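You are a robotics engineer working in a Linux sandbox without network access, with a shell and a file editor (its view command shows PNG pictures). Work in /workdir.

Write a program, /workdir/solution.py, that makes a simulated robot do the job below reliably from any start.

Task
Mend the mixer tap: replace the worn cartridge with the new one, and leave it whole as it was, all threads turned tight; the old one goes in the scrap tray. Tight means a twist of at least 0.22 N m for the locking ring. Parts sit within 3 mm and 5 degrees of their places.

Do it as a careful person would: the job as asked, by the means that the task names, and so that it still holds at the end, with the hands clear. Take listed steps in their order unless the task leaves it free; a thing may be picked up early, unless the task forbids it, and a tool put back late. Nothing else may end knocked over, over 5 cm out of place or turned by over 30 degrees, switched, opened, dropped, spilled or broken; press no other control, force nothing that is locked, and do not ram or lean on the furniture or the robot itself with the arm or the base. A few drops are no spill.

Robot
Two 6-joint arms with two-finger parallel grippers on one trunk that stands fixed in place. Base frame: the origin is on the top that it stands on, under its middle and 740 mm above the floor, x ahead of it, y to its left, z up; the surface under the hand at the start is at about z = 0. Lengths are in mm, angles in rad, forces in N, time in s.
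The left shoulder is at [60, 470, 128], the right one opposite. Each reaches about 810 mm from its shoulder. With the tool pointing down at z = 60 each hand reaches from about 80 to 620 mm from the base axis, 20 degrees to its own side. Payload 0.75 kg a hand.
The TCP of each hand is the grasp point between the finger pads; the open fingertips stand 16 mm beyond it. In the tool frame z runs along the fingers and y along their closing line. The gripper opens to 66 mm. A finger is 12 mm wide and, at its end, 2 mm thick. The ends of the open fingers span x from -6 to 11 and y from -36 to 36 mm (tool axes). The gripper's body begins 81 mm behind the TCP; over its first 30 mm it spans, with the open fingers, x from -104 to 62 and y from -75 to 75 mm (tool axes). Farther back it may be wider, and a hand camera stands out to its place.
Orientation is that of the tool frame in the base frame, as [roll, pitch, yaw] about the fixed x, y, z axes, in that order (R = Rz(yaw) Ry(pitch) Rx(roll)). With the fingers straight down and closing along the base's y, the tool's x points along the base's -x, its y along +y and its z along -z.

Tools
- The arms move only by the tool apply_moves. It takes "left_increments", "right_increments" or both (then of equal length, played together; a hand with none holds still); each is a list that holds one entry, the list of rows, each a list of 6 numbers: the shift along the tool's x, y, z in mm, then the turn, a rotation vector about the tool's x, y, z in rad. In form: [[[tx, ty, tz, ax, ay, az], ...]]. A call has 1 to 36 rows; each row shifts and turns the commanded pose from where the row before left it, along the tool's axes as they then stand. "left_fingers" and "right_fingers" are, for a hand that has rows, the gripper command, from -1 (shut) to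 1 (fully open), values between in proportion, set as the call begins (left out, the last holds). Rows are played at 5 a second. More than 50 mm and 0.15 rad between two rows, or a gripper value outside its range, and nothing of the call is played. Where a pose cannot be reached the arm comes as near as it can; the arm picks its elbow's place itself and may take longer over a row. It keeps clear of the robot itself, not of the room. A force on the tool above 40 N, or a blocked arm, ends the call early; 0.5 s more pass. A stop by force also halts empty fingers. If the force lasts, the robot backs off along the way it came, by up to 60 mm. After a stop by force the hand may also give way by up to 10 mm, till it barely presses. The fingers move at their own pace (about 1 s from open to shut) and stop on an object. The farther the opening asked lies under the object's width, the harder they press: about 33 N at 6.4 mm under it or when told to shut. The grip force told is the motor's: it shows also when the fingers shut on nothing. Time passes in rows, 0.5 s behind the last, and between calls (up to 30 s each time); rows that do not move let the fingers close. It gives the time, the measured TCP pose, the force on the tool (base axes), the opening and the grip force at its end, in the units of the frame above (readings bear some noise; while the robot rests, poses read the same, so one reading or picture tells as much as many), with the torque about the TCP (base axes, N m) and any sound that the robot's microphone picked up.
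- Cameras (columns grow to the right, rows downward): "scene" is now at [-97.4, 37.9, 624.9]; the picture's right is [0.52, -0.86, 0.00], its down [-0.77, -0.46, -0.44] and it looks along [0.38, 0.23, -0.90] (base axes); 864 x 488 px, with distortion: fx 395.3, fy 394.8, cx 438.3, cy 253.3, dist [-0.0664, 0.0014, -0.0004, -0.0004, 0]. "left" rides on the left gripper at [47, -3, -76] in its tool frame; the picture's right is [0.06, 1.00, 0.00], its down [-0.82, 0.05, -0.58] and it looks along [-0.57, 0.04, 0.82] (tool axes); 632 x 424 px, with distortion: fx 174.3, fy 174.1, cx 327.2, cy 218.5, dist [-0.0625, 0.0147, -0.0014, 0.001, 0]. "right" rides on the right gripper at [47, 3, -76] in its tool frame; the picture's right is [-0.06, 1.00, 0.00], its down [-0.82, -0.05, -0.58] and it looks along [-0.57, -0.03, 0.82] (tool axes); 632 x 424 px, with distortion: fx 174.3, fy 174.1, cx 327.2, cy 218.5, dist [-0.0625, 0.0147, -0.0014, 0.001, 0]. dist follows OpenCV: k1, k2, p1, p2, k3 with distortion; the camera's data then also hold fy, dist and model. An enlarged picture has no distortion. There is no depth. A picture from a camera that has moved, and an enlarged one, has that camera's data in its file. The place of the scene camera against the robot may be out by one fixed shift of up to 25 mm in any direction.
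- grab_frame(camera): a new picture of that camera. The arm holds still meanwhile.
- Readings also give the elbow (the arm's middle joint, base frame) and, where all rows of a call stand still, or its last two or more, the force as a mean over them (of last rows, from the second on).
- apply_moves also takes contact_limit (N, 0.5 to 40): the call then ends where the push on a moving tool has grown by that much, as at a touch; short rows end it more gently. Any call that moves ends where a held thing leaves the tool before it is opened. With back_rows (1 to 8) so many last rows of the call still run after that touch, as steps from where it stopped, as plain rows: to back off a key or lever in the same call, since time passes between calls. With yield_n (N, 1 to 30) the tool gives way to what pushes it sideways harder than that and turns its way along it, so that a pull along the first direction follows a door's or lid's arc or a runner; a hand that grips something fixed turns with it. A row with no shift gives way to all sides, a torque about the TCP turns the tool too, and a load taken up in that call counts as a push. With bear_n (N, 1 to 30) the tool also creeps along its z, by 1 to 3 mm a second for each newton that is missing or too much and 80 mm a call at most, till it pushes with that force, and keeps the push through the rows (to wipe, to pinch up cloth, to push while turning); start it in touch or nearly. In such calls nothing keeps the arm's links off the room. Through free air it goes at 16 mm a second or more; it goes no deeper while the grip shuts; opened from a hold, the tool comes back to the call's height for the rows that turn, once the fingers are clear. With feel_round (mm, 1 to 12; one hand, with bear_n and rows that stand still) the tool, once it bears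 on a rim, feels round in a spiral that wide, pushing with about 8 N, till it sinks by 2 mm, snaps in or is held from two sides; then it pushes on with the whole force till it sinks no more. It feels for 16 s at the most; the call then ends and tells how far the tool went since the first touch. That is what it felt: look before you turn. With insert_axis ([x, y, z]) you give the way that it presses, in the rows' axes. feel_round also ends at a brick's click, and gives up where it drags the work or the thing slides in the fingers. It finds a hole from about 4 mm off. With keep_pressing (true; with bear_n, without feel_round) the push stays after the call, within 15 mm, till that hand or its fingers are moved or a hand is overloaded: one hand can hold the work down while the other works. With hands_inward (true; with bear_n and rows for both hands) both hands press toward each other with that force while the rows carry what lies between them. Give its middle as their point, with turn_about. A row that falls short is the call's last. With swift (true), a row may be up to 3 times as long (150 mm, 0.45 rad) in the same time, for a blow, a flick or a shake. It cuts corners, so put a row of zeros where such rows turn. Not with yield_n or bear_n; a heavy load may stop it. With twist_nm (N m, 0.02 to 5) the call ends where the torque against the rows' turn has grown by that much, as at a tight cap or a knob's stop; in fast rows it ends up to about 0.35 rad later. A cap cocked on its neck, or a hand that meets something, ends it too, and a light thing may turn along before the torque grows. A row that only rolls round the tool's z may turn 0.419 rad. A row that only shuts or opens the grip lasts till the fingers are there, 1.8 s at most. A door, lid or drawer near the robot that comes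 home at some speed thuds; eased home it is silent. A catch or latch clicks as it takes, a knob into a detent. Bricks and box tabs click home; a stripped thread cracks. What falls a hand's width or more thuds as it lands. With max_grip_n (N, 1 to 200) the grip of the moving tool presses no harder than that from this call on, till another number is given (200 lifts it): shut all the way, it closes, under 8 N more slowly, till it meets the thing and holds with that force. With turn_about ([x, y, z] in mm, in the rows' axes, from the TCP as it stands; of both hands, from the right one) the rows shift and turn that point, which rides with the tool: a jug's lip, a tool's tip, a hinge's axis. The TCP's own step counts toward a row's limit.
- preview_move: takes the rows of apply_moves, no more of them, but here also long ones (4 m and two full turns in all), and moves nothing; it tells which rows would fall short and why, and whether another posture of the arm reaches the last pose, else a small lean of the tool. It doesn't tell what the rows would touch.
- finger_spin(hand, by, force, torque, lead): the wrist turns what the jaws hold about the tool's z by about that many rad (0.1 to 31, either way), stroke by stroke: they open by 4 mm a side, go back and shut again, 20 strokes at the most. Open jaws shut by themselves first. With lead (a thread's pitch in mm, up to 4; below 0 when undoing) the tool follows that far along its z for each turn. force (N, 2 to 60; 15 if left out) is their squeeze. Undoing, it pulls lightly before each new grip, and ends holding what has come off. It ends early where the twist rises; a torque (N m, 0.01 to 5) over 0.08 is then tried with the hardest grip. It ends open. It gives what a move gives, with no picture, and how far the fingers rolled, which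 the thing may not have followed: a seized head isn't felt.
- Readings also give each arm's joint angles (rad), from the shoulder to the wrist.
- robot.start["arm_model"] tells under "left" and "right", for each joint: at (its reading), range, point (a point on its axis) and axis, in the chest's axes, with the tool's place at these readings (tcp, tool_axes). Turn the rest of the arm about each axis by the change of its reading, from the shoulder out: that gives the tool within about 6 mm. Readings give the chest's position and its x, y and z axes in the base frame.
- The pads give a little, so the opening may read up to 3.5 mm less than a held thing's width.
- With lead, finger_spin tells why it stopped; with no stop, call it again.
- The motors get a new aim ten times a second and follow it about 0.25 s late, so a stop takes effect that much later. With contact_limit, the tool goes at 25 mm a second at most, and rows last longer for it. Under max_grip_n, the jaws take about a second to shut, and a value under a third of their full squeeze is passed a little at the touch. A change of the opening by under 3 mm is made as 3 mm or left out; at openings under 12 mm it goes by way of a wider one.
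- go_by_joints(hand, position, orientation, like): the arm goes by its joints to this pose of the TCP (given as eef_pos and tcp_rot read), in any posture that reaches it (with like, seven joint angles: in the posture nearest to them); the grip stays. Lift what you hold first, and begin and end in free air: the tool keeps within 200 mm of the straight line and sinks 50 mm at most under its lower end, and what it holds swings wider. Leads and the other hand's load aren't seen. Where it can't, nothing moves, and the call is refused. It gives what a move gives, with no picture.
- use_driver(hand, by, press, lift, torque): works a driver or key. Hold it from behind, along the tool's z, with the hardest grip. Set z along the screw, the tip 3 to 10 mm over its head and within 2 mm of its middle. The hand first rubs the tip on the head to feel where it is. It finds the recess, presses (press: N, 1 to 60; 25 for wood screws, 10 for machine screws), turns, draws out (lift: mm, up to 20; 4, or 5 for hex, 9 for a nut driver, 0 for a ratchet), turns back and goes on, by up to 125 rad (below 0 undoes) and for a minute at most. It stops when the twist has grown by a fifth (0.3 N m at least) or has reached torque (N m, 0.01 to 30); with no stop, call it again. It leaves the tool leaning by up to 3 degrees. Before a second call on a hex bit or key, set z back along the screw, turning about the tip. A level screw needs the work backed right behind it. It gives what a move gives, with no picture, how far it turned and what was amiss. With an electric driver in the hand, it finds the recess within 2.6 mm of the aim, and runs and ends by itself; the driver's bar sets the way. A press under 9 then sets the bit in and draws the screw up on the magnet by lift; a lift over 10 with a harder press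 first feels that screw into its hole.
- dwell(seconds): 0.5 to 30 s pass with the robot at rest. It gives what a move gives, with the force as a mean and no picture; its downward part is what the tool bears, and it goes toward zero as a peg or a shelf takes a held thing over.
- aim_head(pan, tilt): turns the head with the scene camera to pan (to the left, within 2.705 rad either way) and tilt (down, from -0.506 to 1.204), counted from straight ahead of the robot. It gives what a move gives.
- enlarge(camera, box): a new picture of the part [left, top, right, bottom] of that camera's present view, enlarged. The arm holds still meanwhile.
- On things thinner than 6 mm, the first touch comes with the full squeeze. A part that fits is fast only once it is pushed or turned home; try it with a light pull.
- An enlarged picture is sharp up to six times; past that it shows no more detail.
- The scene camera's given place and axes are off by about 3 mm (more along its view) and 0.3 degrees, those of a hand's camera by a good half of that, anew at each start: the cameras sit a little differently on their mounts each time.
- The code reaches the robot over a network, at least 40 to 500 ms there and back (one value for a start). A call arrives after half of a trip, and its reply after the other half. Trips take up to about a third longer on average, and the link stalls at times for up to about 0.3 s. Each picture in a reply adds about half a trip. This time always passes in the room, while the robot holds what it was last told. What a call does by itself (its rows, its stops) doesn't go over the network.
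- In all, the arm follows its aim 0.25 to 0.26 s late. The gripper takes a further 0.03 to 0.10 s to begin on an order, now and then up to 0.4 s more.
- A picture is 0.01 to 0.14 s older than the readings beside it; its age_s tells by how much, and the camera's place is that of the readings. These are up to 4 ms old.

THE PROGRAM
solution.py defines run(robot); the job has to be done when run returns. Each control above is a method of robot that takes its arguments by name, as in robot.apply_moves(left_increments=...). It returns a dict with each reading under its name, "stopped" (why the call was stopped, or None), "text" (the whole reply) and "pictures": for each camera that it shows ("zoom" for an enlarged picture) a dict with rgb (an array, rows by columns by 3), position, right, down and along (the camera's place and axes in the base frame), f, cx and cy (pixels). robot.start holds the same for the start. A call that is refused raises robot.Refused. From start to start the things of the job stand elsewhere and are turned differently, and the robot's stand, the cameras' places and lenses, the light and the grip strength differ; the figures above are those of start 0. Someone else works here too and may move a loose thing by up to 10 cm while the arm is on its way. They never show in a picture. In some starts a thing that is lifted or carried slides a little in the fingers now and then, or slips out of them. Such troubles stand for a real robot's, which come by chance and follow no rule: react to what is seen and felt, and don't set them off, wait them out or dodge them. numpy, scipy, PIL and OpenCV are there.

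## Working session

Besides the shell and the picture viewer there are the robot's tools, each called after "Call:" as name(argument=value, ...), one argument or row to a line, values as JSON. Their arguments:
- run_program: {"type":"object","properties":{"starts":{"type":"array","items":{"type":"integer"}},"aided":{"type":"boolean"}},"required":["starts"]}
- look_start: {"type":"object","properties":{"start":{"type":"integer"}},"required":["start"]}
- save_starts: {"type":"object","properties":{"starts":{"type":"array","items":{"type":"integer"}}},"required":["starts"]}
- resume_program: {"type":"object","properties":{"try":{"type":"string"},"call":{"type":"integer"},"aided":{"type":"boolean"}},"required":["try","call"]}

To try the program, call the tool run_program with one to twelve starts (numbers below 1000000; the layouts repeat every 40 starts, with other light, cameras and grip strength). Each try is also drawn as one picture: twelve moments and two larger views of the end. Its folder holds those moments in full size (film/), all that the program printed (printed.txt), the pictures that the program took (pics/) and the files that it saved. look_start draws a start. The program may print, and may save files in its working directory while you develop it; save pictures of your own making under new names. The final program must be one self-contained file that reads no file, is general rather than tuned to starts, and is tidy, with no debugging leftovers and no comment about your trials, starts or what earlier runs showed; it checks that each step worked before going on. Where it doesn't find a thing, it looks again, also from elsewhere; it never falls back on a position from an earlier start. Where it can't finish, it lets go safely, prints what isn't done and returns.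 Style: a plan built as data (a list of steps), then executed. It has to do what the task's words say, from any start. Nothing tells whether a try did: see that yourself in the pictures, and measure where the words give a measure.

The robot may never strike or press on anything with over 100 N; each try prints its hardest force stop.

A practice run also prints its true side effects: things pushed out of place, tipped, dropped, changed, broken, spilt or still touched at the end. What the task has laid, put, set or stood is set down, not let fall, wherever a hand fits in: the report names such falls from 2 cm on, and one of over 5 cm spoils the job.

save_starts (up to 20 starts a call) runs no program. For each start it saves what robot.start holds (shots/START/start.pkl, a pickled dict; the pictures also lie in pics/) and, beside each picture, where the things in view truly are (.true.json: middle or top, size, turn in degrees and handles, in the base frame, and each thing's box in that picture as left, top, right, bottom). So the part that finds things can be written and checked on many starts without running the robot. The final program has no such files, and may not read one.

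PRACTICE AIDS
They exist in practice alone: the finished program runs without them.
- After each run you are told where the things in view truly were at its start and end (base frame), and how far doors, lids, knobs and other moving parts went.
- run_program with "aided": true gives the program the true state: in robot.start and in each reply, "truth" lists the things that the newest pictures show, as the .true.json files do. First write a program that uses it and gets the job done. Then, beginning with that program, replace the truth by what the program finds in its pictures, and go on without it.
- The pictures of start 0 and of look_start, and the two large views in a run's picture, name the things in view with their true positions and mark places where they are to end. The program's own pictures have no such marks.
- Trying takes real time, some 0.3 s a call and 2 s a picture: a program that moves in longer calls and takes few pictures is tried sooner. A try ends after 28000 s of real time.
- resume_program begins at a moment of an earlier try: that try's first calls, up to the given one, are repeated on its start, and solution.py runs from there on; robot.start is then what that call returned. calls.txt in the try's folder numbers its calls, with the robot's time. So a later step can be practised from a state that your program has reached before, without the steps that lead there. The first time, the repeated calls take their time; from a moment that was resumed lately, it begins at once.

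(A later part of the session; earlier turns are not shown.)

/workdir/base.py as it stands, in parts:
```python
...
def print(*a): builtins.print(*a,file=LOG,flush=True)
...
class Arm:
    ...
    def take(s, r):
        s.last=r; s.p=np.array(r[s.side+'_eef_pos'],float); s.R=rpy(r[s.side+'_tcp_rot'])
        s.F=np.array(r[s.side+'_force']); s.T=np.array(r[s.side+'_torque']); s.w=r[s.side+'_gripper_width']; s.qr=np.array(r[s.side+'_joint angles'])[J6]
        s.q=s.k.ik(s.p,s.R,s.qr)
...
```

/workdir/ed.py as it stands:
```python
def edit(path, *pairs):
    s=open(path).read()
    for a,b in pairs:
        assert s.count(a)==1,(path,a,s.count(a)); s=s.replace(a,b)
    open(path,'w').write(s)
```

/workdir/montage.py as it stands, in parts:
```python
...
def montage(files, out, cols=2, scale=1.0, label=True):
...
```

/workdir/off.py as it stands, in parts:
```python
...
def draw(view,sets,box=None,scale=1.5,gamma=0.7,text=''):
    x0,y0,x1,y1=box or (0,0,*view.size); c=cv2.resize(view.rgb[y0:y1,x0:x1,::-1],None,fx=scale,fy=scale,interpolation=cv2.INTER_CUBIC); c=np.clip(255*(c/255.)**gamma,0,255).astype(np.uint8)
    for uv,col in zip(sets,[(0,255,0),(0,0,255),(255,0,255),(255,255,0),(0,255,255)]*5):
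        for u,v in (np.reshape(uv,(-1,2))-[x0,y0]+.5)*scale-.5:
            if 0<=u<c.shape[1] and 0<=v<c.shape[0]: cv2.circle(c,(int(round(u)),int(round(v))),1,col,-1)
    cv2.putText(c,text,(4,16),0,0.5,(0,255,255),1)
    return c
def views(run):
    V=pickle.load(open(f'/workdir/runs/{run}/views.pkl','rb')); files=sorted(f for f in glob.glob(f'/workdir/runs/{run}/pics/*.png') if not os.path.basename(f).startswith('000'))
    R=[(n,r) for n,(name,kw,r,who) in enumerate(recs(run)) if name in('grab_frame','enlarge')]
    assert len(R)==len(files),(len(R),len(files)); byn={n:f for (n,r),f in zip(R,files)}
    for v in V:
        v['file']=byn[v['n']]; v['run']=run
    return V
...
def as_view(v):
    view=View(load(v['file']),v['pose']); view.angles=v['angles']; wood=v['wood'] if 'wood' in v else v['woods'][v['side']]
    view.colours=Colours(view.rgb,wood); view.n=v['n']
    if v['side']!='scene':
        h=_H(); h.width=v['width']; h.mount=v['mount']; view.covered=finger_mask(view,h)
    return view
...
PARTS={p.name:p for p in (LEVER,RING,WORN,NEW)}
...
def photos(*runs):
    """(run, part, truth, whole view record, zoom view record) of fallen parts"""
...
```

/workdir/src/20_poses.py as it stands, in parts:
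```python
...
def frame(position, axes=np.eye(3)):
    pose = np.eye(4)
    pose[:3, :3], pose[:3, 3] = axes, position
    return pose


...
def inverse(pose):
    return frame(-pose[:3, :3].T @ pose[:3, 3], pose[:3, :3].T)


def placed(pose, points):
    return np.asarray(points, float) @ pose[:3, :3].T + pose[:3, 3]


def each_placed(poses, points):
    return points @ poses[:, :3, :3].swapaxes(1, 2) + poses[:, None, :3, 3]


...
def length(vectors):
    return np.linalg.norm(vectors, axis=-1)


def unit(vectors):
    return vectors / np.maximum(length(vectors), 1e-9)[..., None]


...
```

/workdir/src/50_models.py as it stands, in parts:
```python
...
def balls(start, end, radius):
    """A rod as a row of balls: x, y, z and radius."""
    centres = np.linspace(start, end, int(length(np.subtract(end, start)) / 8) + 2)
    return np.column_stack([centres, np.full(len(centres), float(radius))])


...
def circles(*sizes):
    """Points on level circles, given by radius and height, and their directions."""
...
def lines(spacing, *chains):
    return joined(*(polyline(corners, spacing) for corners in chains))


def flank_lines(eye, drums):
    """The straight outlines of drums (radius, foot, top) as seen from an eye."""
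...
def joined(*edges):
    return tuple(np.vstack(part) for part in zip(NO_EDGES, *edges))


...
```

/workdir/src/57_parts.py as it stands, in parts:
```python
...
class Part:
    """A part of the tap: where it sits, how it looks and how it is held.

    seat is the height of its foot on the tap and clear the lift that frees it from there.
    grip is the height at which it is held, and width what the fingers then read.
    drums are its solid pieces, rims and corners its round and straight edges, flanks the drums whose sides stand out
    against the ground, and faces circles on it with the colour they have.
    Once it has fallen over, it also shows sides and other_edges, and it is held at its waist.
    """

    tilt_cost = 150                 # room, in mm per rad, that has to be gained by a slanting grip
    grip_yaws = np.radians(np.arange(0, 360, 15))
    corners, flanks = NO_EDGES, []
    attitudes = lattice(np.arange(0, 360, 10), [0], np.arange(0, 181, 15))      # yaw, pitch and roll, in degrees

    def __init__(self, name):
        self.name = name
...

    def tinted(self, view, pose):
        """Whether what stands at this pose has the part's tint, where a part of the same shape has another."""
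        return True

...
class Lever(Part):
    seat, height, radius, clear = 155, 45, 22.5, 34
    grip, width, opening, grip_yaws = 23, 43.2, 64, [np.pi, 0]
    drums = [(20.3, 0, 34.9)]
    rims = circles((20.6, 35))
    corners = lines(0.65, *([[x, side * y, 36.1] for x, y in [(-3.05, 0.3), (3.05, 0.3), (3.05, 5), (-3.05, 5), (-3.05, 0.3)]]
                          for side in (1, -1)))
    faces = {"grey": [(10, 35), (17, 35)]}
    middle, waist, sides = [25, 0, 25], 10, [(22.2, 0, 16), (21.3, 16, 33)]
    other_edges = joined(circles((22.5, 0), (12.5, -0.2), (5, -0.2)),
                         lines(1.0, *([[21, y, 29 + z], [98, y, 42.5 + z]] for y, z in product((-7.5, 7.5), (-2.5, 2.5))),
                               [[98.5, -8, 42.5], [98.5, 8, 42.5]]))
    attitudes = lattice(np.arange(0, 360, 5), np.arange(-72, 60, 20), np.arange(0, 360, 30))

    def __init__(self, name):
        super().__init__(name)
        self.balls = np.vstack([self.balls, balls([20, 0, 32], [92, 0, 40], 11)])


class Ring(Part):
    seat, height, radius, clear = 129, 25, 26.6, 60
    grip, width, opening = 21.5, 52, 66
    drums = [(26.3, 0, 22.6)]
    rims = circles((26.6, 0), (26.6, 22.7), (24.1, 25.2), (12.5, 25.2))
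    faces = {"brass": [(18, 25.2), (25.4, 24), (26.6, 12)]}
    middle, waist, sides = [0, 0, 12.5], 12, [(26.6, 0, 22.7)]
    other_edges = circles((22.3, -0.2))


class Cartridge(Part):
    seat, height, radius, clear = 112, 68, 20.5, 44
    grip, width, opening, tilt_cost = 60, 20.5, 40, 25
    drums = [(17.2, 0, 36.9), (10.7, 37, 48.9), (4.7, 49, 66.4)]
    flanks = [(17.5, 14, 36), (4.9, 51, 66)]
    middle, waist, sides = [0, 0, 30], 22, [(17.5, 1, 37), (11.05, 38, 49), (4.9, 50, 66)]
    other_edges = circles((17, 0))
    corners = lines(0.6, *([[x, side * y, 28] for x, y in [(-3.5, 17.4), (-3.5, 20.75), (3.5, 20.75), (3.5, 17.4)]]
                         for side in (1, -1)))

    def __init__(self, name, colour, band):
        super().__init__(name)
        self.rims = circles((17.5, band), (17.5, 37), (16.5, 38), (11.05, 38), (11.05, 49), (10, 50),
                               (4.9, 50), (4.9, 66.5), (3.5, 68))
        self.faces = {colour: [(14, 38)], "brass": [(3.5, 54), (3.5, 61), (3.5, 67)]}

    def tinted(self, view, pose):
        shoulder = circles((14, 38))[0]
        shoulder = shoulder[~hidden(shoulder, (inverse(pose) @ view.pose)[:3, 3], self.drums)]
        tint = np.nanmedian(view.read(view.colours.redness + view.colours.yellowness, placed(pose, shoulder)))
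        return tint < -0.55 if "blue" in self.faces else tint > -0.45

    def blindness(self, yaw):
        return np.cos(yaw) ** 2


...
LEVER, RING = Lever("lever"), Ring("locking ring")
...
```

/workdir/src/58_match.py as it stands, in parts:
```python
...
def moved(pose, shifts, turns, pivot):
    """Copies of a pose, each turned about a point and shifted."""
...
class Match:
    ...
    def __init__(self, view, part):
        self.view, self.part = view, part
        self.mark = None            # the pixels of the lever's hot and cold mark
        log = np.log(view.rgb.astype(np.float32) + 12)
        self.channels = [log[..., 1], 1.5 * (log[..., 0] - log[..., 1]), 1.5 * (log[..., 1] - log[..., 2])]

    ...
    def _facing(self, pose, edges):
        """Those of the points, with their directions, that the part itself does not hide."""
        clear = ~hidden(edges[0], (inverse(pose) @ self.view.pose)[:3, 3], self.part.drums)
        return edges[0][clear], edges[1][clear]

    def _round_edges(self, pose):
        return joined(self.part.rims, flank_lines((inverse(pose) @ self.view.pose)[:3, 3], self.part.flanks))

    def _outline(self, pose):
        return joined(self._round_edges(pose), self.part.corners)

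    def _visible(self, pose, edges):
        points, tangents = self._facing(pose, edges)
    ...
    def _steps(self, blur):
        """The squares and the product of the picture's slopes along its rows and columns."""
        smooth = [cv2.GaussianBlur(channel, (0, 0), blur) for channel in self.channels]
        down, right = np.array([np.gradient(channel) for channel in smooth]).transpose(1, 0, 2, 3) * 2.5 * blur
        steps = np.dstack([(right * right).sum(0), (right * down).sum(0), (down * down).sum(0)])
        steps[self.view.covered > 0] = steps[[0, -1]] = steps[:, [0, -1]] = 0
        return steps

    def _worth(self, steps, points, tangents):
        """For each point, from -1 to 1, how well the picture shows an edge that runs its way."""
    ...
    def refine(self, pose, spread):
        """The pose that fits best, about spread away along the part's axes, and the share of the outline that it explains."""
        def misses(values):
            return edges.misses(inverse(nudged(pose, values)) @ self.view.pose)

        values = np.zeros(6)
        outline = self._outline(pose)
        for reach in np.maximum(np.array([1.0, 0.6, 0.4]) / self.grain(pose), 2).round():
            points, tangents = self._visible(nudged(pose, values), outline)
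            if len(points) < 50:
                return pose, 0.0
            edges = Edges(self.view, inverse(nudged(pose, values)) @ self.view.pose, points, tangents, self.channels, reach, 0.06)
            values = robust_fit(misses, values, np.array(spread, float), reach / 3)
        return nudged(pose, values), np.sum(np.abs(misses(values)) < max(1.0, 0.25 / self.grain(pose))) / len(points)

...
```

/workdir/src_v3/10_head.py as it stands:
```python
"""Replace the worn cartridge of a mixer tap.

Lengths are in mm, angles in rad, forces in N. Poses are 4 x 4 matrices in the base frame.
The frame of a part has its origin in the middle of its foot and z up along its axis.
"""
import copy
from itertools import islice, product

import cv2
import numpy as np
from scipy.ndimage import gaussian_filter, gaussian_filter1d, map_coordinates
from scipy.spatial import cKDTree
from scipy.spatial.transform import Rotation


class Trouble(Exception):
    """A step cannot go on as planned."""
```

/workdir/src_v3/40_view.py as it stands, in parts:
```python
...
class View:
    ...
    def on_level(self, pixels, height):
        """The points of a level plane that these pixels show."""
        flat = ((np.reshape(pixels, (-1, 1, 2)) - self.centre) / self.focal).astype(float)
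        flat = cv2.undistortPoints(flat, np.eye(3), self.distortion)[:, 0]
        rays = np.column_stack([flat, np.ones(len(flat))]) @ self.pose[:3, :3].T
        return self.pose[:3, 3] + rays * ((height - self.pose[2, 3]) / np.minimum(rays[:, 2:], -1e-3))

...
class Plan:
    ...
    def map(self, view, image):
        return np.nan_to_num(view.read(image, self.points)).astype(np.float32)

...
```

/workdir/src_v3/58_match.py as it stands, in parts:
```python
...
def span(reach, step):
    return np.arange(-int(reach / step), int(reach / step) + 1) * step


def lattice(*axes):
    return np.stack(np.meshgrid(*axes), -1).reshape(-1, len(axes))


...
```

View /workdir/v/a.png

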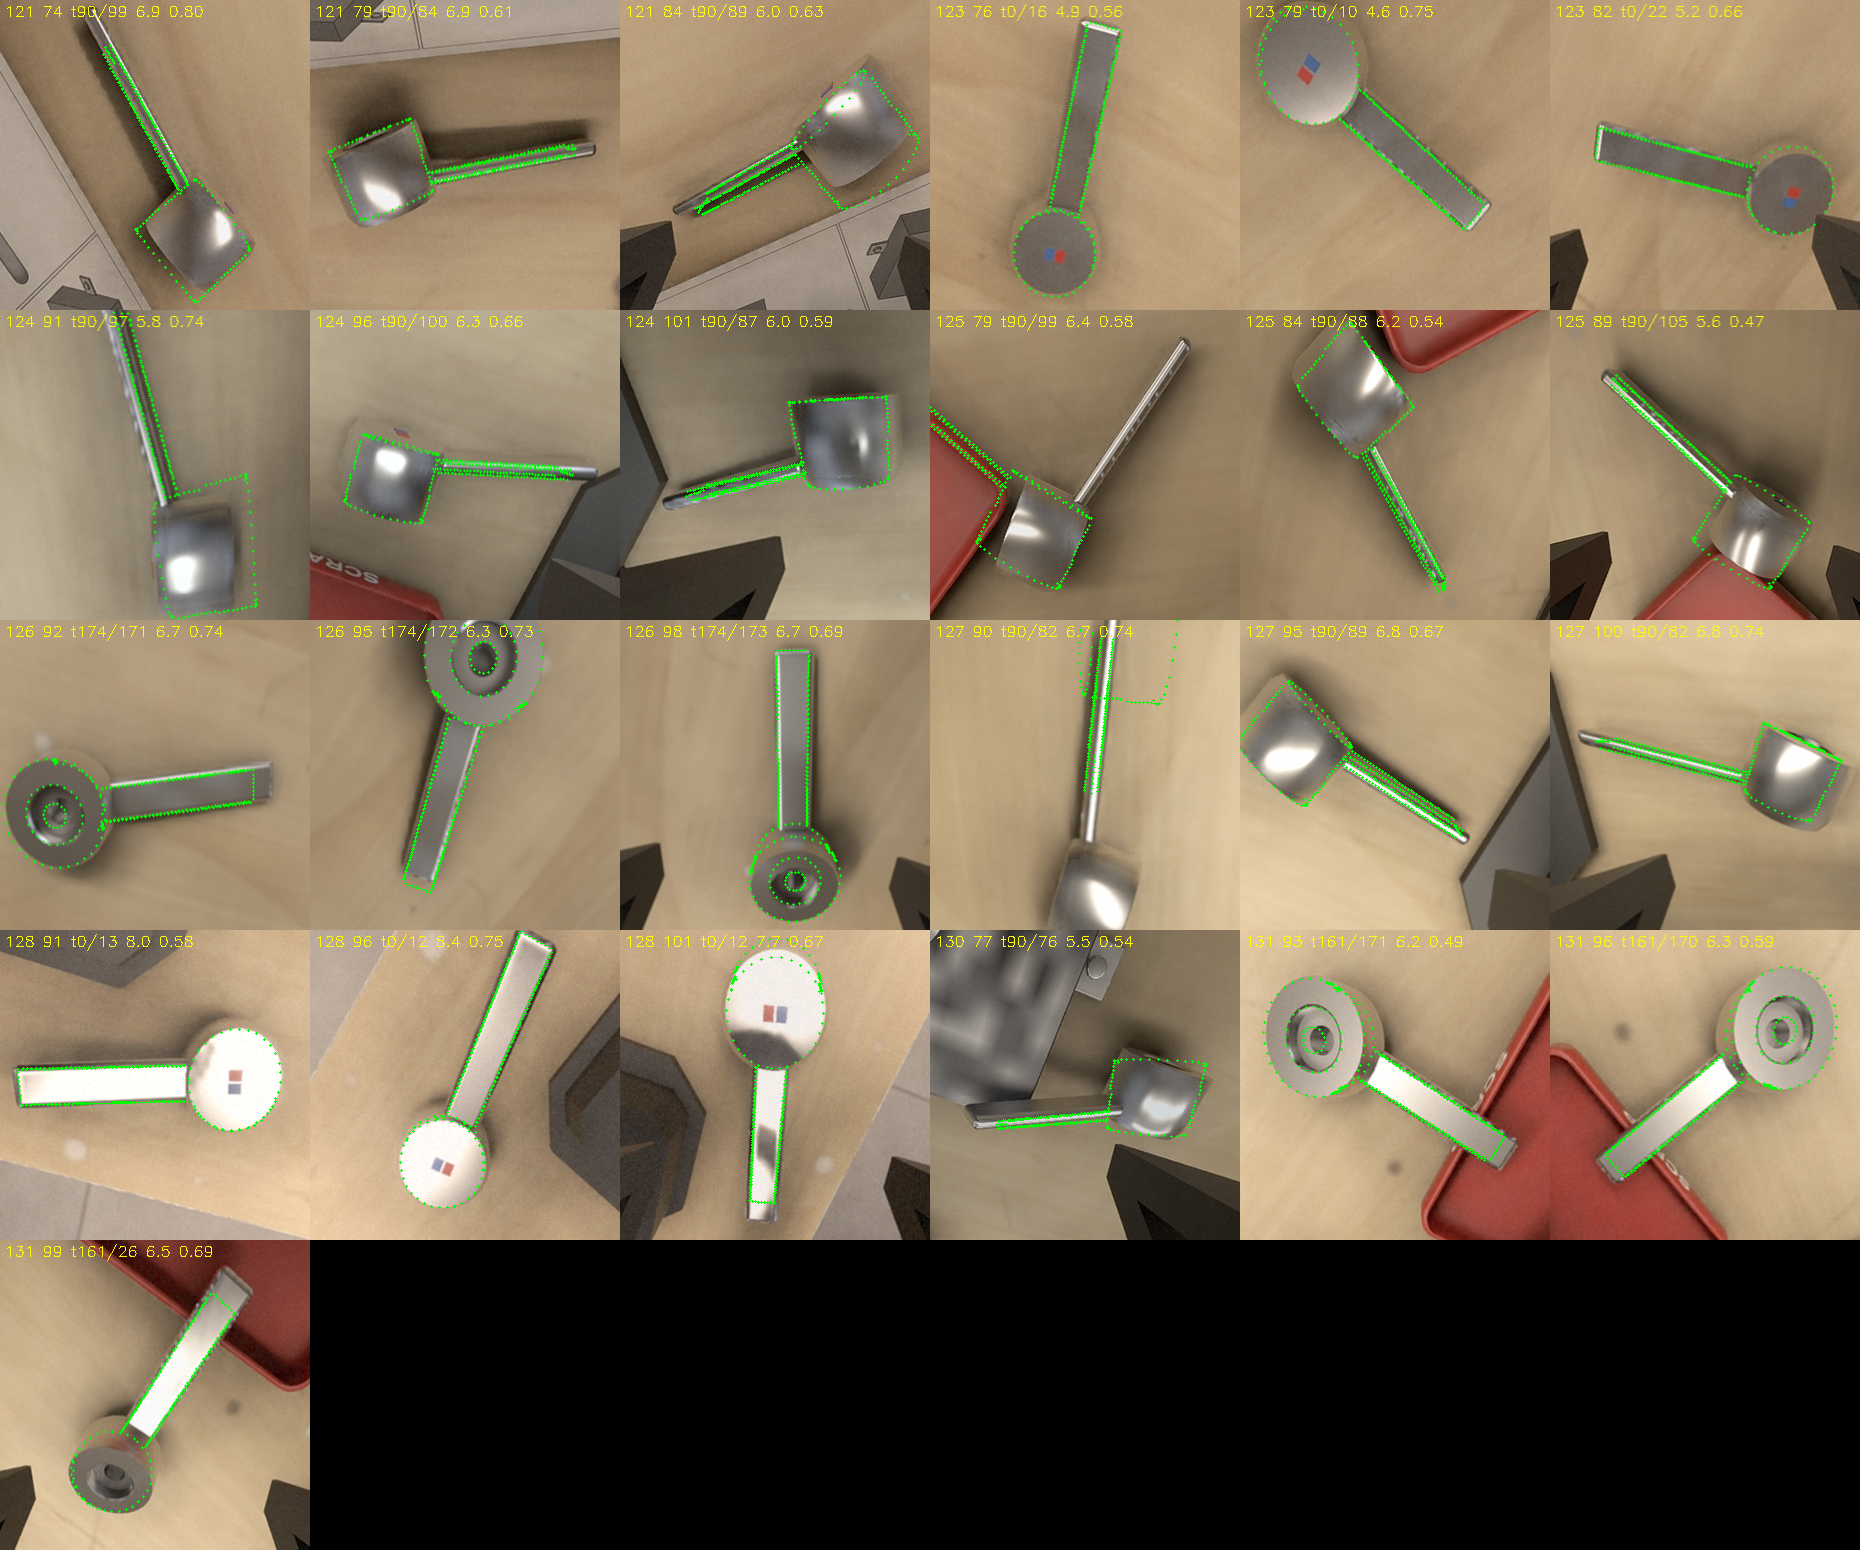

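```bash
cd /workdir; python3 - <<'E'
from ed import edit
edit('src/57_parts.py',
('''    Once it has fallen over, it also shows sides and other_edges, and it is held at its waist.
''','''    Once it has fallen over, it shows its sides and under_rims too, its cores have their colours
    from wherever they are seen, and it is held at its waist.
'''),
('''    def tinted(self, view, pose):
        """Whether''','''    def contour(self, eye):
        """The edges that the part may show to an eye on any side of it."""
        return joined(self.rims, self.under_rims, flank_lines(eye, self.sides))

    def tinted(self, view, pose):
        """Whether'''),
('''    other_edges = joined(circles((22.5, 0), (12.5, -0.2), (5, -0.2)),
                         lines(1.0, *([[21, y, 29 + z], [98, y, 42.5 + z]] for y, z in product((-7.5, 7.5), (-2.5, 2.5))),
                               [[98.5, -8, 42.5], [98.5, 8, 42.5]]))
    attitudes = lattice(np.arange(0, 360, 5), np.arange(-72, 60, 20), np.arange(0, 360, 30))
''','''    under_rims = circles((22.5, 0), (12.5, -0.2))
    arm = np.array([[22, 0, 29], [98, 0, 42.5]])
    cores = {"grey": np.vstack([circles((9, 10), (9, 25))[0][::4], np.linspace(*arm, 16)])}
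    attitudes = lattice(np.arange(0, 360, 6), [-35, 3, 40], np.arange(0, 360, 45))
'''),
('''balls([20, 0, 32], [92, 0, 40], 11)])
''','''balls([20, 0, 32], [92, 0, 40], 11)])

    def contour(self, eye):
        aside = np.sign(np.cross(self.arm[1] - self.arm[0], eye - self.arm[0])) * [0, 7.5, 2.5]
        tip = self.arm[1] + [aside, -aside]
        return joined(super().contour(eye), lines(1.6, self.arm + aside, self.arm - aside), lines(0.6, tip))
'''),
('''    other_edges = circles((22.3, -0.2))
''','''    under_rims = circles((22.3, -0.2))
    cores = {"brass": circles((23, 12))[0][::4]}
'''),
('''    other_edges = circles((17, 0))
''','''    under_rims = circles((17, 0))
'''),
('''(3.5, 61), (3.5, 67)]}
''','''(3.5, 61), (3.5, 67)]}
        self.cores = {colour: circles((9, 25))[0][::4], "brass": np.linspace([0, 0, 56], [0, 0, 66], 6)}
'''))
E
cat > src/59_fallen.py <<'E'
class FallenMatch(Match):
    """Lays the outline of a part that may lie any way up over a picture."""

    def _contour(self, pose):
        return (values[::3] for values in self._facing(pose, self.part.contour((inverse(pose) @ self.view.pose)[:3, 3])))

    def guesses(self, place, reach, count):
        """Of all attitudes with the part's middle within reach of a place, the poses that fit best."""
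        view, grain = self.view, self.grain(frame(place))
        xx, xy, yy = np.moveaxis(self._steps(1.2 / grain), -1, 0)
        margin = int(reach / grain) + 1
        edges = np.pad(np.complex64((yy - xx - 2j * xy) / (xx + yy + 0.01)), margin)    # with twice their direction as phase
        shifts, stride = (lattice(span(reach, 2), span(reach, 2)) / grain).astype(int), [1, edges.shape[1]]
        poses, scores = [], []
        for axes in Rotation.from_euler("ZYX", self.part.attitudes, degrees=True).as_matrix():
            pose = frame(place - axes @ self.part.middle, axes)
            points, tangents = self._contour(pose)
            pixels = view.pixels(placed(pose, points))
            along = np.complex64(unit(view.pixels(placed(pose, points + 0.1 * tangents)) - pixels) @ [1, -1j])
            cells = (np.clip(pixels.round().astype(int), 0, view.size - 1) + margin) @ stride
            worth = (edges.take(cells + (shifts @ stride)[:, None]) @ along ** 2).real
            poses.append(frame(view.on_level(view.pixels(place) + shifts[worth.argmax()], place[2])[0] - place) @ pose)
            scores.append(worth.max() / len(points) + 0.3 * self.colouring(poses[-1][None])[0])
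        marks, scores = each_placed(np.array(poses), self.part.landmarks), np.array(scores)
        for _ in range(count):
            yield poses[scores.argmax()]
            scores[length(marks - marks[scores.argmax()]).max(1) < 20] = -np.inf

    def colouring(self, poses):
        """For each pose, the share of the least fitting of the part's cores that has its colour."""
        cells = {colour: np.clip(self.view.pixels(each_placed(poses, points)).astype(int), 0, self.view.size - 1)
                 for colour, points in self.part.cores.items()}
        return np.min([getattr(self.view.colours, colour)[at[..., 1], at[..., 0]].mean(1) for colour, at in cells.items()], axis=0)

    def fits(self, pose, poses, step):
        """How well the part fits at each of these poses, which lie near pose and about step apart."""
        points, tangents = self._contour(pose)
        steps = self._steps(max(1.0, round(0.5 * step / self.grain(pose))))
        worth = self._worth(steps, each_placed(poses, points), tangents @ poses[:, :3, :3].swapaxes(1, 2))
        return worth.mean(1) + 0.2 * self.colouring(poses)


def improved(matches, pose, steps, turn=0.04):
    """How well a fallen part fits some pictures after a random search round a pose, and its pose then."""
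    chance = np.random.default_rng(0)
    for step in np.repeat(steps, 3):
        middle, noise = placed(pose, matches[0].part.middle), chance.normal(0, step, (300, 7)) * chance.random((300, 1))
        shifts = noise[:, :3] + 3 * noise[:, 6:] * unit(middle - matches[0].view.pose[:3, 3])
        poses = moved(pose, shifts, noise[:, 3:6] * turn, middle)
        scores = np.mean([match.fits(pose, poses, step) for match in matches], axis=0)
        pose = poses[scores.argmax()]
    return scores.max(), pose


E
python3 - <<'E'
from ed import edit
edit('src/58_match.py',
('''        self.mark = None            # the pixels of the lever's hot and cold mark
''','''        self.mark = None            # the pixels of the lever's hot and cold mark
        self._steps = lru_cache(self._steps)
'''),
('''    def _outline(self, pose):
        return joined(self._round_edges(pose), self.part.corners)

''',''),
('''        outline = self._outline(pose)
''','''        outline = joined(self._round_edges(pose), self.part.corners)
'''))
edit('src/10_head.py',('import copy\n','import copy\nfrom functools import lru_cache\n'))
E
cat > t2.py <<'E'
from off import *
import time
from multiprocessing import Pool
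def one(a):
    run,part,t,Z=a; part=PARTS[part]; z=Z[0]; job=views(run)
    if z['side']!=[v for v in job if v['side']!='scene'][0]['side']: Z=Z[:2]
    V=[as_view(z) for z in Z]; place=np.array(t['centre'],float); tap0=job[0]['truth']['locking ring']['centre']; place[:2]+=z['tap'][:2,3]-tap0[:2]; true=place.copy()
    place[:2]+=np.random.default_rng(z['n']).normal(0,8,2); place[2]=20 if place[2]<45 else 60 if place[2]<100 else 160
    t0=time.time(); M=[FallenMatch(view,part) for view in V]; G=[g for m in M[:2] for g in m.guesses(place,45,4)]; t1=time.time()
    F=sorted([improved(M,g,(3,2,1.3,0.8)) for g in G],key=lambda f:-f[0]); score,pose=F[0]; rival=[f[0] for f in F if length(placed(f[1],part.landmarks)-placed(pose,part.landmarks)).max()>20]
    c=placed(pose,[38,0,22.5] if part is LEVER else [0,0,part.height/2]); tilt=np.degrees(np.arccos(np.clip(pose[2,2],-1,1)))
    text=f"{run[-3:]} {z['n']} {part.name[:5]} {z['side'][0]}{len(V)} t{t['tilt']}/{tilt:.0f} d{(c-true).round()} sc{score:.2f} rival {max(rival,default=0):.2f} col{[round(float(m.colouring(pose[None])[0]),2) for m in M]} ({t1-t0:.1f}+{time.time()-t1:.1f}s)"
    ims=[]
    for m,view in list(zip(M,V))[-2:]:
        uv=view.pixels(placed(pose,list(m._contour(pose))[0])); mid=view.pixels(true); r=min((75 if part is LEVER else 48)/m.grain(frame(true)),210); mid=np.clip(mid,r,view.size-r)
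        ims.append(cv2.resize(draw(view,[uv],(*(mid-r).astype(int),*(mid+r).astype(int)),230/(2*r),text=f"{run[-3:]} {z['n']} t{t['tilt']}/{tilt:.0f} {score:.2f}"),(230,230)))
    return text,ims
if __name__=='__main__':
    names=sys.argv[1].split(','); P={}
    for r,p,t,w,z in photos(*sys.argv[2:]):
        if p.name[:3] in names: P.setdefault((r,p.name),(r,p.name,t,[]))[3].append(z)
    with Pool(2) as pool: out=pool.map(one,list(P.values()))
    for t,_ in out: print(t)
    montage([im for _,ims in out for im in ims][:56],'v/a.png',8)
E
OMP_NUM_THREADS=1 python3 t2.py lev,loc,wor,new 023
```

```text
120 161 locki l3 t93/88 d[ 2. -1.  1.] sc0.57 rival 0.56 col[1.0, 1.0, 1.0] (4.9+6.1s)
120 208 worn  l1 t90/89 d[-0. -2. -0.] sc0.60 rival 0.44 col[1.0] (3.2+1.3s)
120 261 new c l3 t90/89 d[ 0. -0.  2.] sc0.64 rival 0.31 col[1.0, 1.0, 1.0] (6.2+6.2s)
121 74 lever l3 t90/95 d[-4. -2.  5.] sc0.47 rival 0.40 col[0.89, 0.68, 0.81] (15.4+6.6s)
121 148 locki l3 t180/178 d[ 0. -0.  2.] sc0.76 rival 0.59 col[1.0, 0.94, 0.94] (4.5+6.0s)
121 195 worn  l3 t65/65 d[ 0. -0.  3.] sc0.59 rival 0.28 col[1.0, 1.0, 1.0] (6.5+6.7s)
123 76 lever r2 t0/4 d[14.  0. -6.] sc0.57 rival 0.52 col[1.0, 1.0] (15.2+4.3s)
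123 152 locki l3 t0/1 d[6. 0. 3.] sc0.63 rival 0.52 col[1.0, 1.0, 1.0] (4.1+5.6s)
123 202 worn  l3 t90/89 d[ 4. -2.  5.] sc0.41 rival 0.27 col[1.0, 1.0, 1.0] (6.4+8.0s)
123 259 new c l3 t90/89 d[8. 1. 7.] sc0.56 rival 0.29 col[1.0, 1.0, 1.0] (6.2+7.1s)
124 91 lever l3 t90/94 d[7. 0. 3.] sc0.45 rival 0.37 col[1.0, 1.0, 1.0] (16.4+6.9s)
125 79 lever l3 t90/89 d[-2. -2.  2.] sc0.48 rival 0.43 col[1.0, 0.97, 0.68] (16.8+7.3s)
126 92 lever l3 t174/176 d[10. -2.  6.] sc0.61 rival 0.53 col[0.95, 1.0, 0.84] (17.1+7.3s)
126 169 locki l2 t0/1 d[0. 3. 1.] sc0.81 rival 0.58 col[0.61, 0.89] (4.5+3.9s)
126 215 worn  l1 t90/170 d[-31.  39.  27.] sc0.59 rival 0.39 col[1.0] (3.2+1.2s)
126 269 new c l3 t90/89 d[3. 1. 3.] sc0.61 rival 0.39 col[1.0, 1.0, 1.0] (6.1+7.3s)
127 90 lever r2 t90/92 d[-12.  12.   1.] sc0.50 rival 0.50 col[1.0, 0.81] (16.5+4.6s)
128 91 lever l3 t0/4 d[ 1.  2. -1.] sc0.72 rival 0.57 col[0.97, 0.97, 1.0] (17.0+6.8s)
128 177 locki l3 t180/175 d[1. 0. 5.] sc0.82 rival 0.57 col[0.89, 0.94, 1.0] (4.3+5.9s)
128 230 worn  l3 t90/89 d[1. 2. 1.] sc0.50 rival 0.28 col[1.0, 1.0, 1.0] (6.3+8.0s)
128 291 new c l3 t81/80 d[ 3. -1.  4.] sc0.63 rival 0.37 col[1.0, 1.0, 0.82] (6.5+7.6s)
130 77 lever l1 t90/86 d[  1. -16.  -9.] sc0.51 rival 0.47 col[1.0] (8.3+1.2s)
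130 144 locki l3 t0/2 d[-1. -2. -1.] sc0.80 rival 0.58 col[1.0, 1.0, 1.0] (4.4+5.3s)
130 194 worn  l2 t90/86 d[-0. -1.  1.] sc0.48 rival 0.31 col[1.0, 1.0] (6.2+4.4s)
130 250 new c l3 t90/90 d[-2. -1.  3.] sc0.65 rival 0.35 col[1.0, 1.0, 1.0] (6.3+8.3s)
131 93 lever l3 t161/161 d[1. 2. 5.] sc0.61 rival 0.51 col[1.0, 0.97, 0.89] (15.8+6.6s)
131 177 locki l2 t0/1 d[-0.  1.  3.] sc0.82 rival 0.60 col[0.61, 1.0] (3.8+3.1s)
131 225 worn  l1 t90/165 d[28. 41. -9.] sc0.57 rival 0.53 col[1.0] (2.9+0.8s)
131 279 new c l3 t107/106 d[2. 2. 5.] sc0.64 rival 0.37 col[1.0, 1.0, 1.0] (7.2+6.1s)
```

View /workdir/v/a.png

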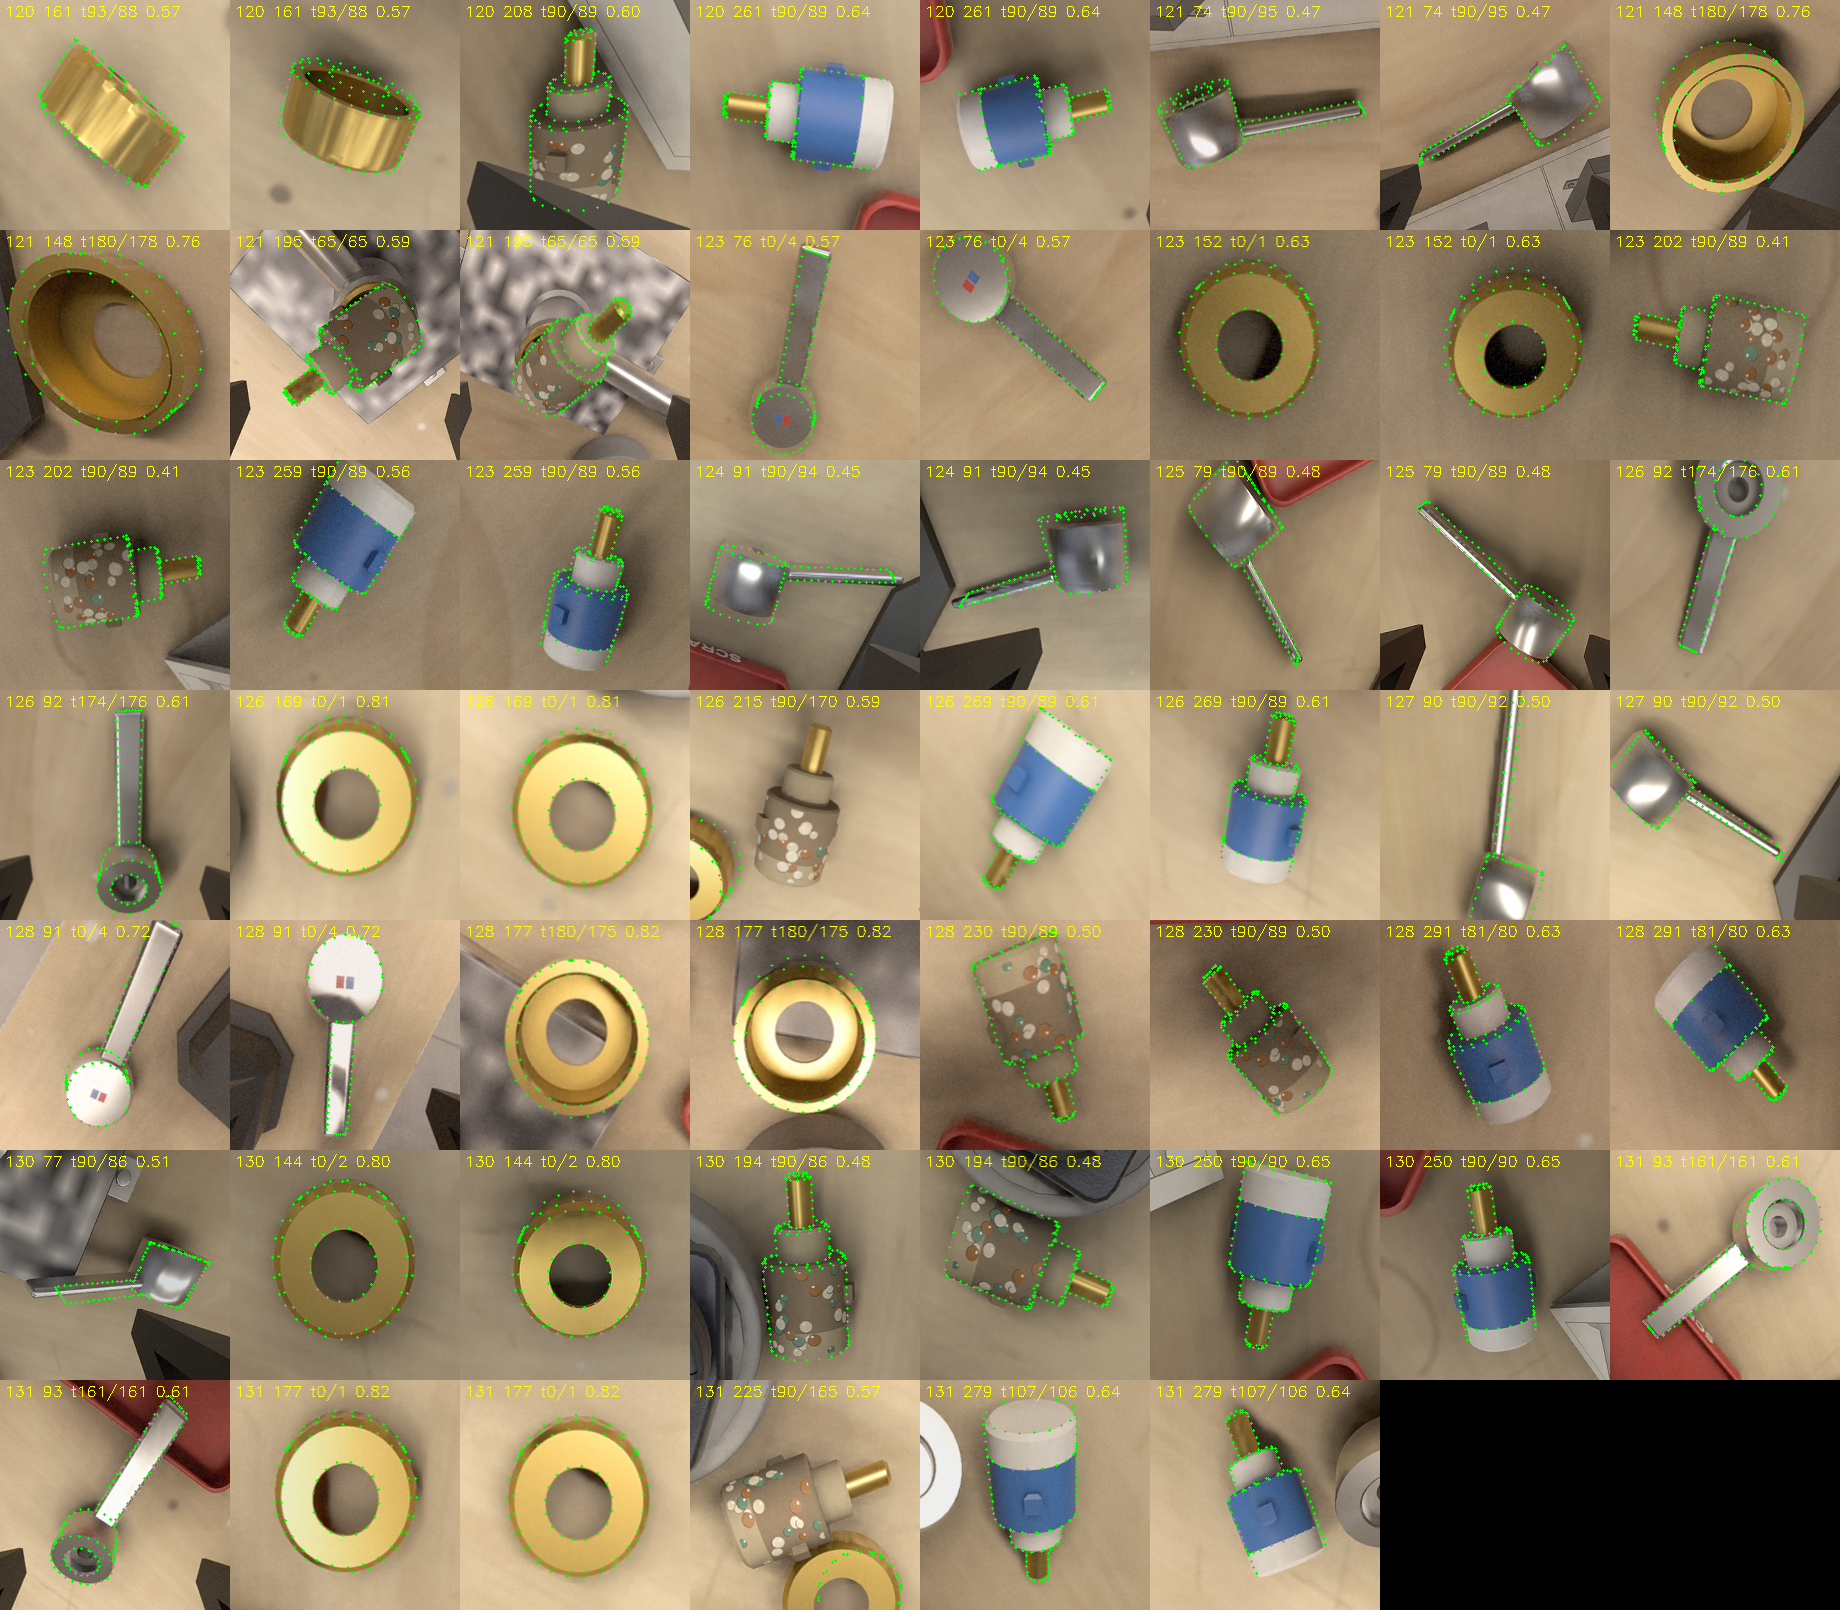

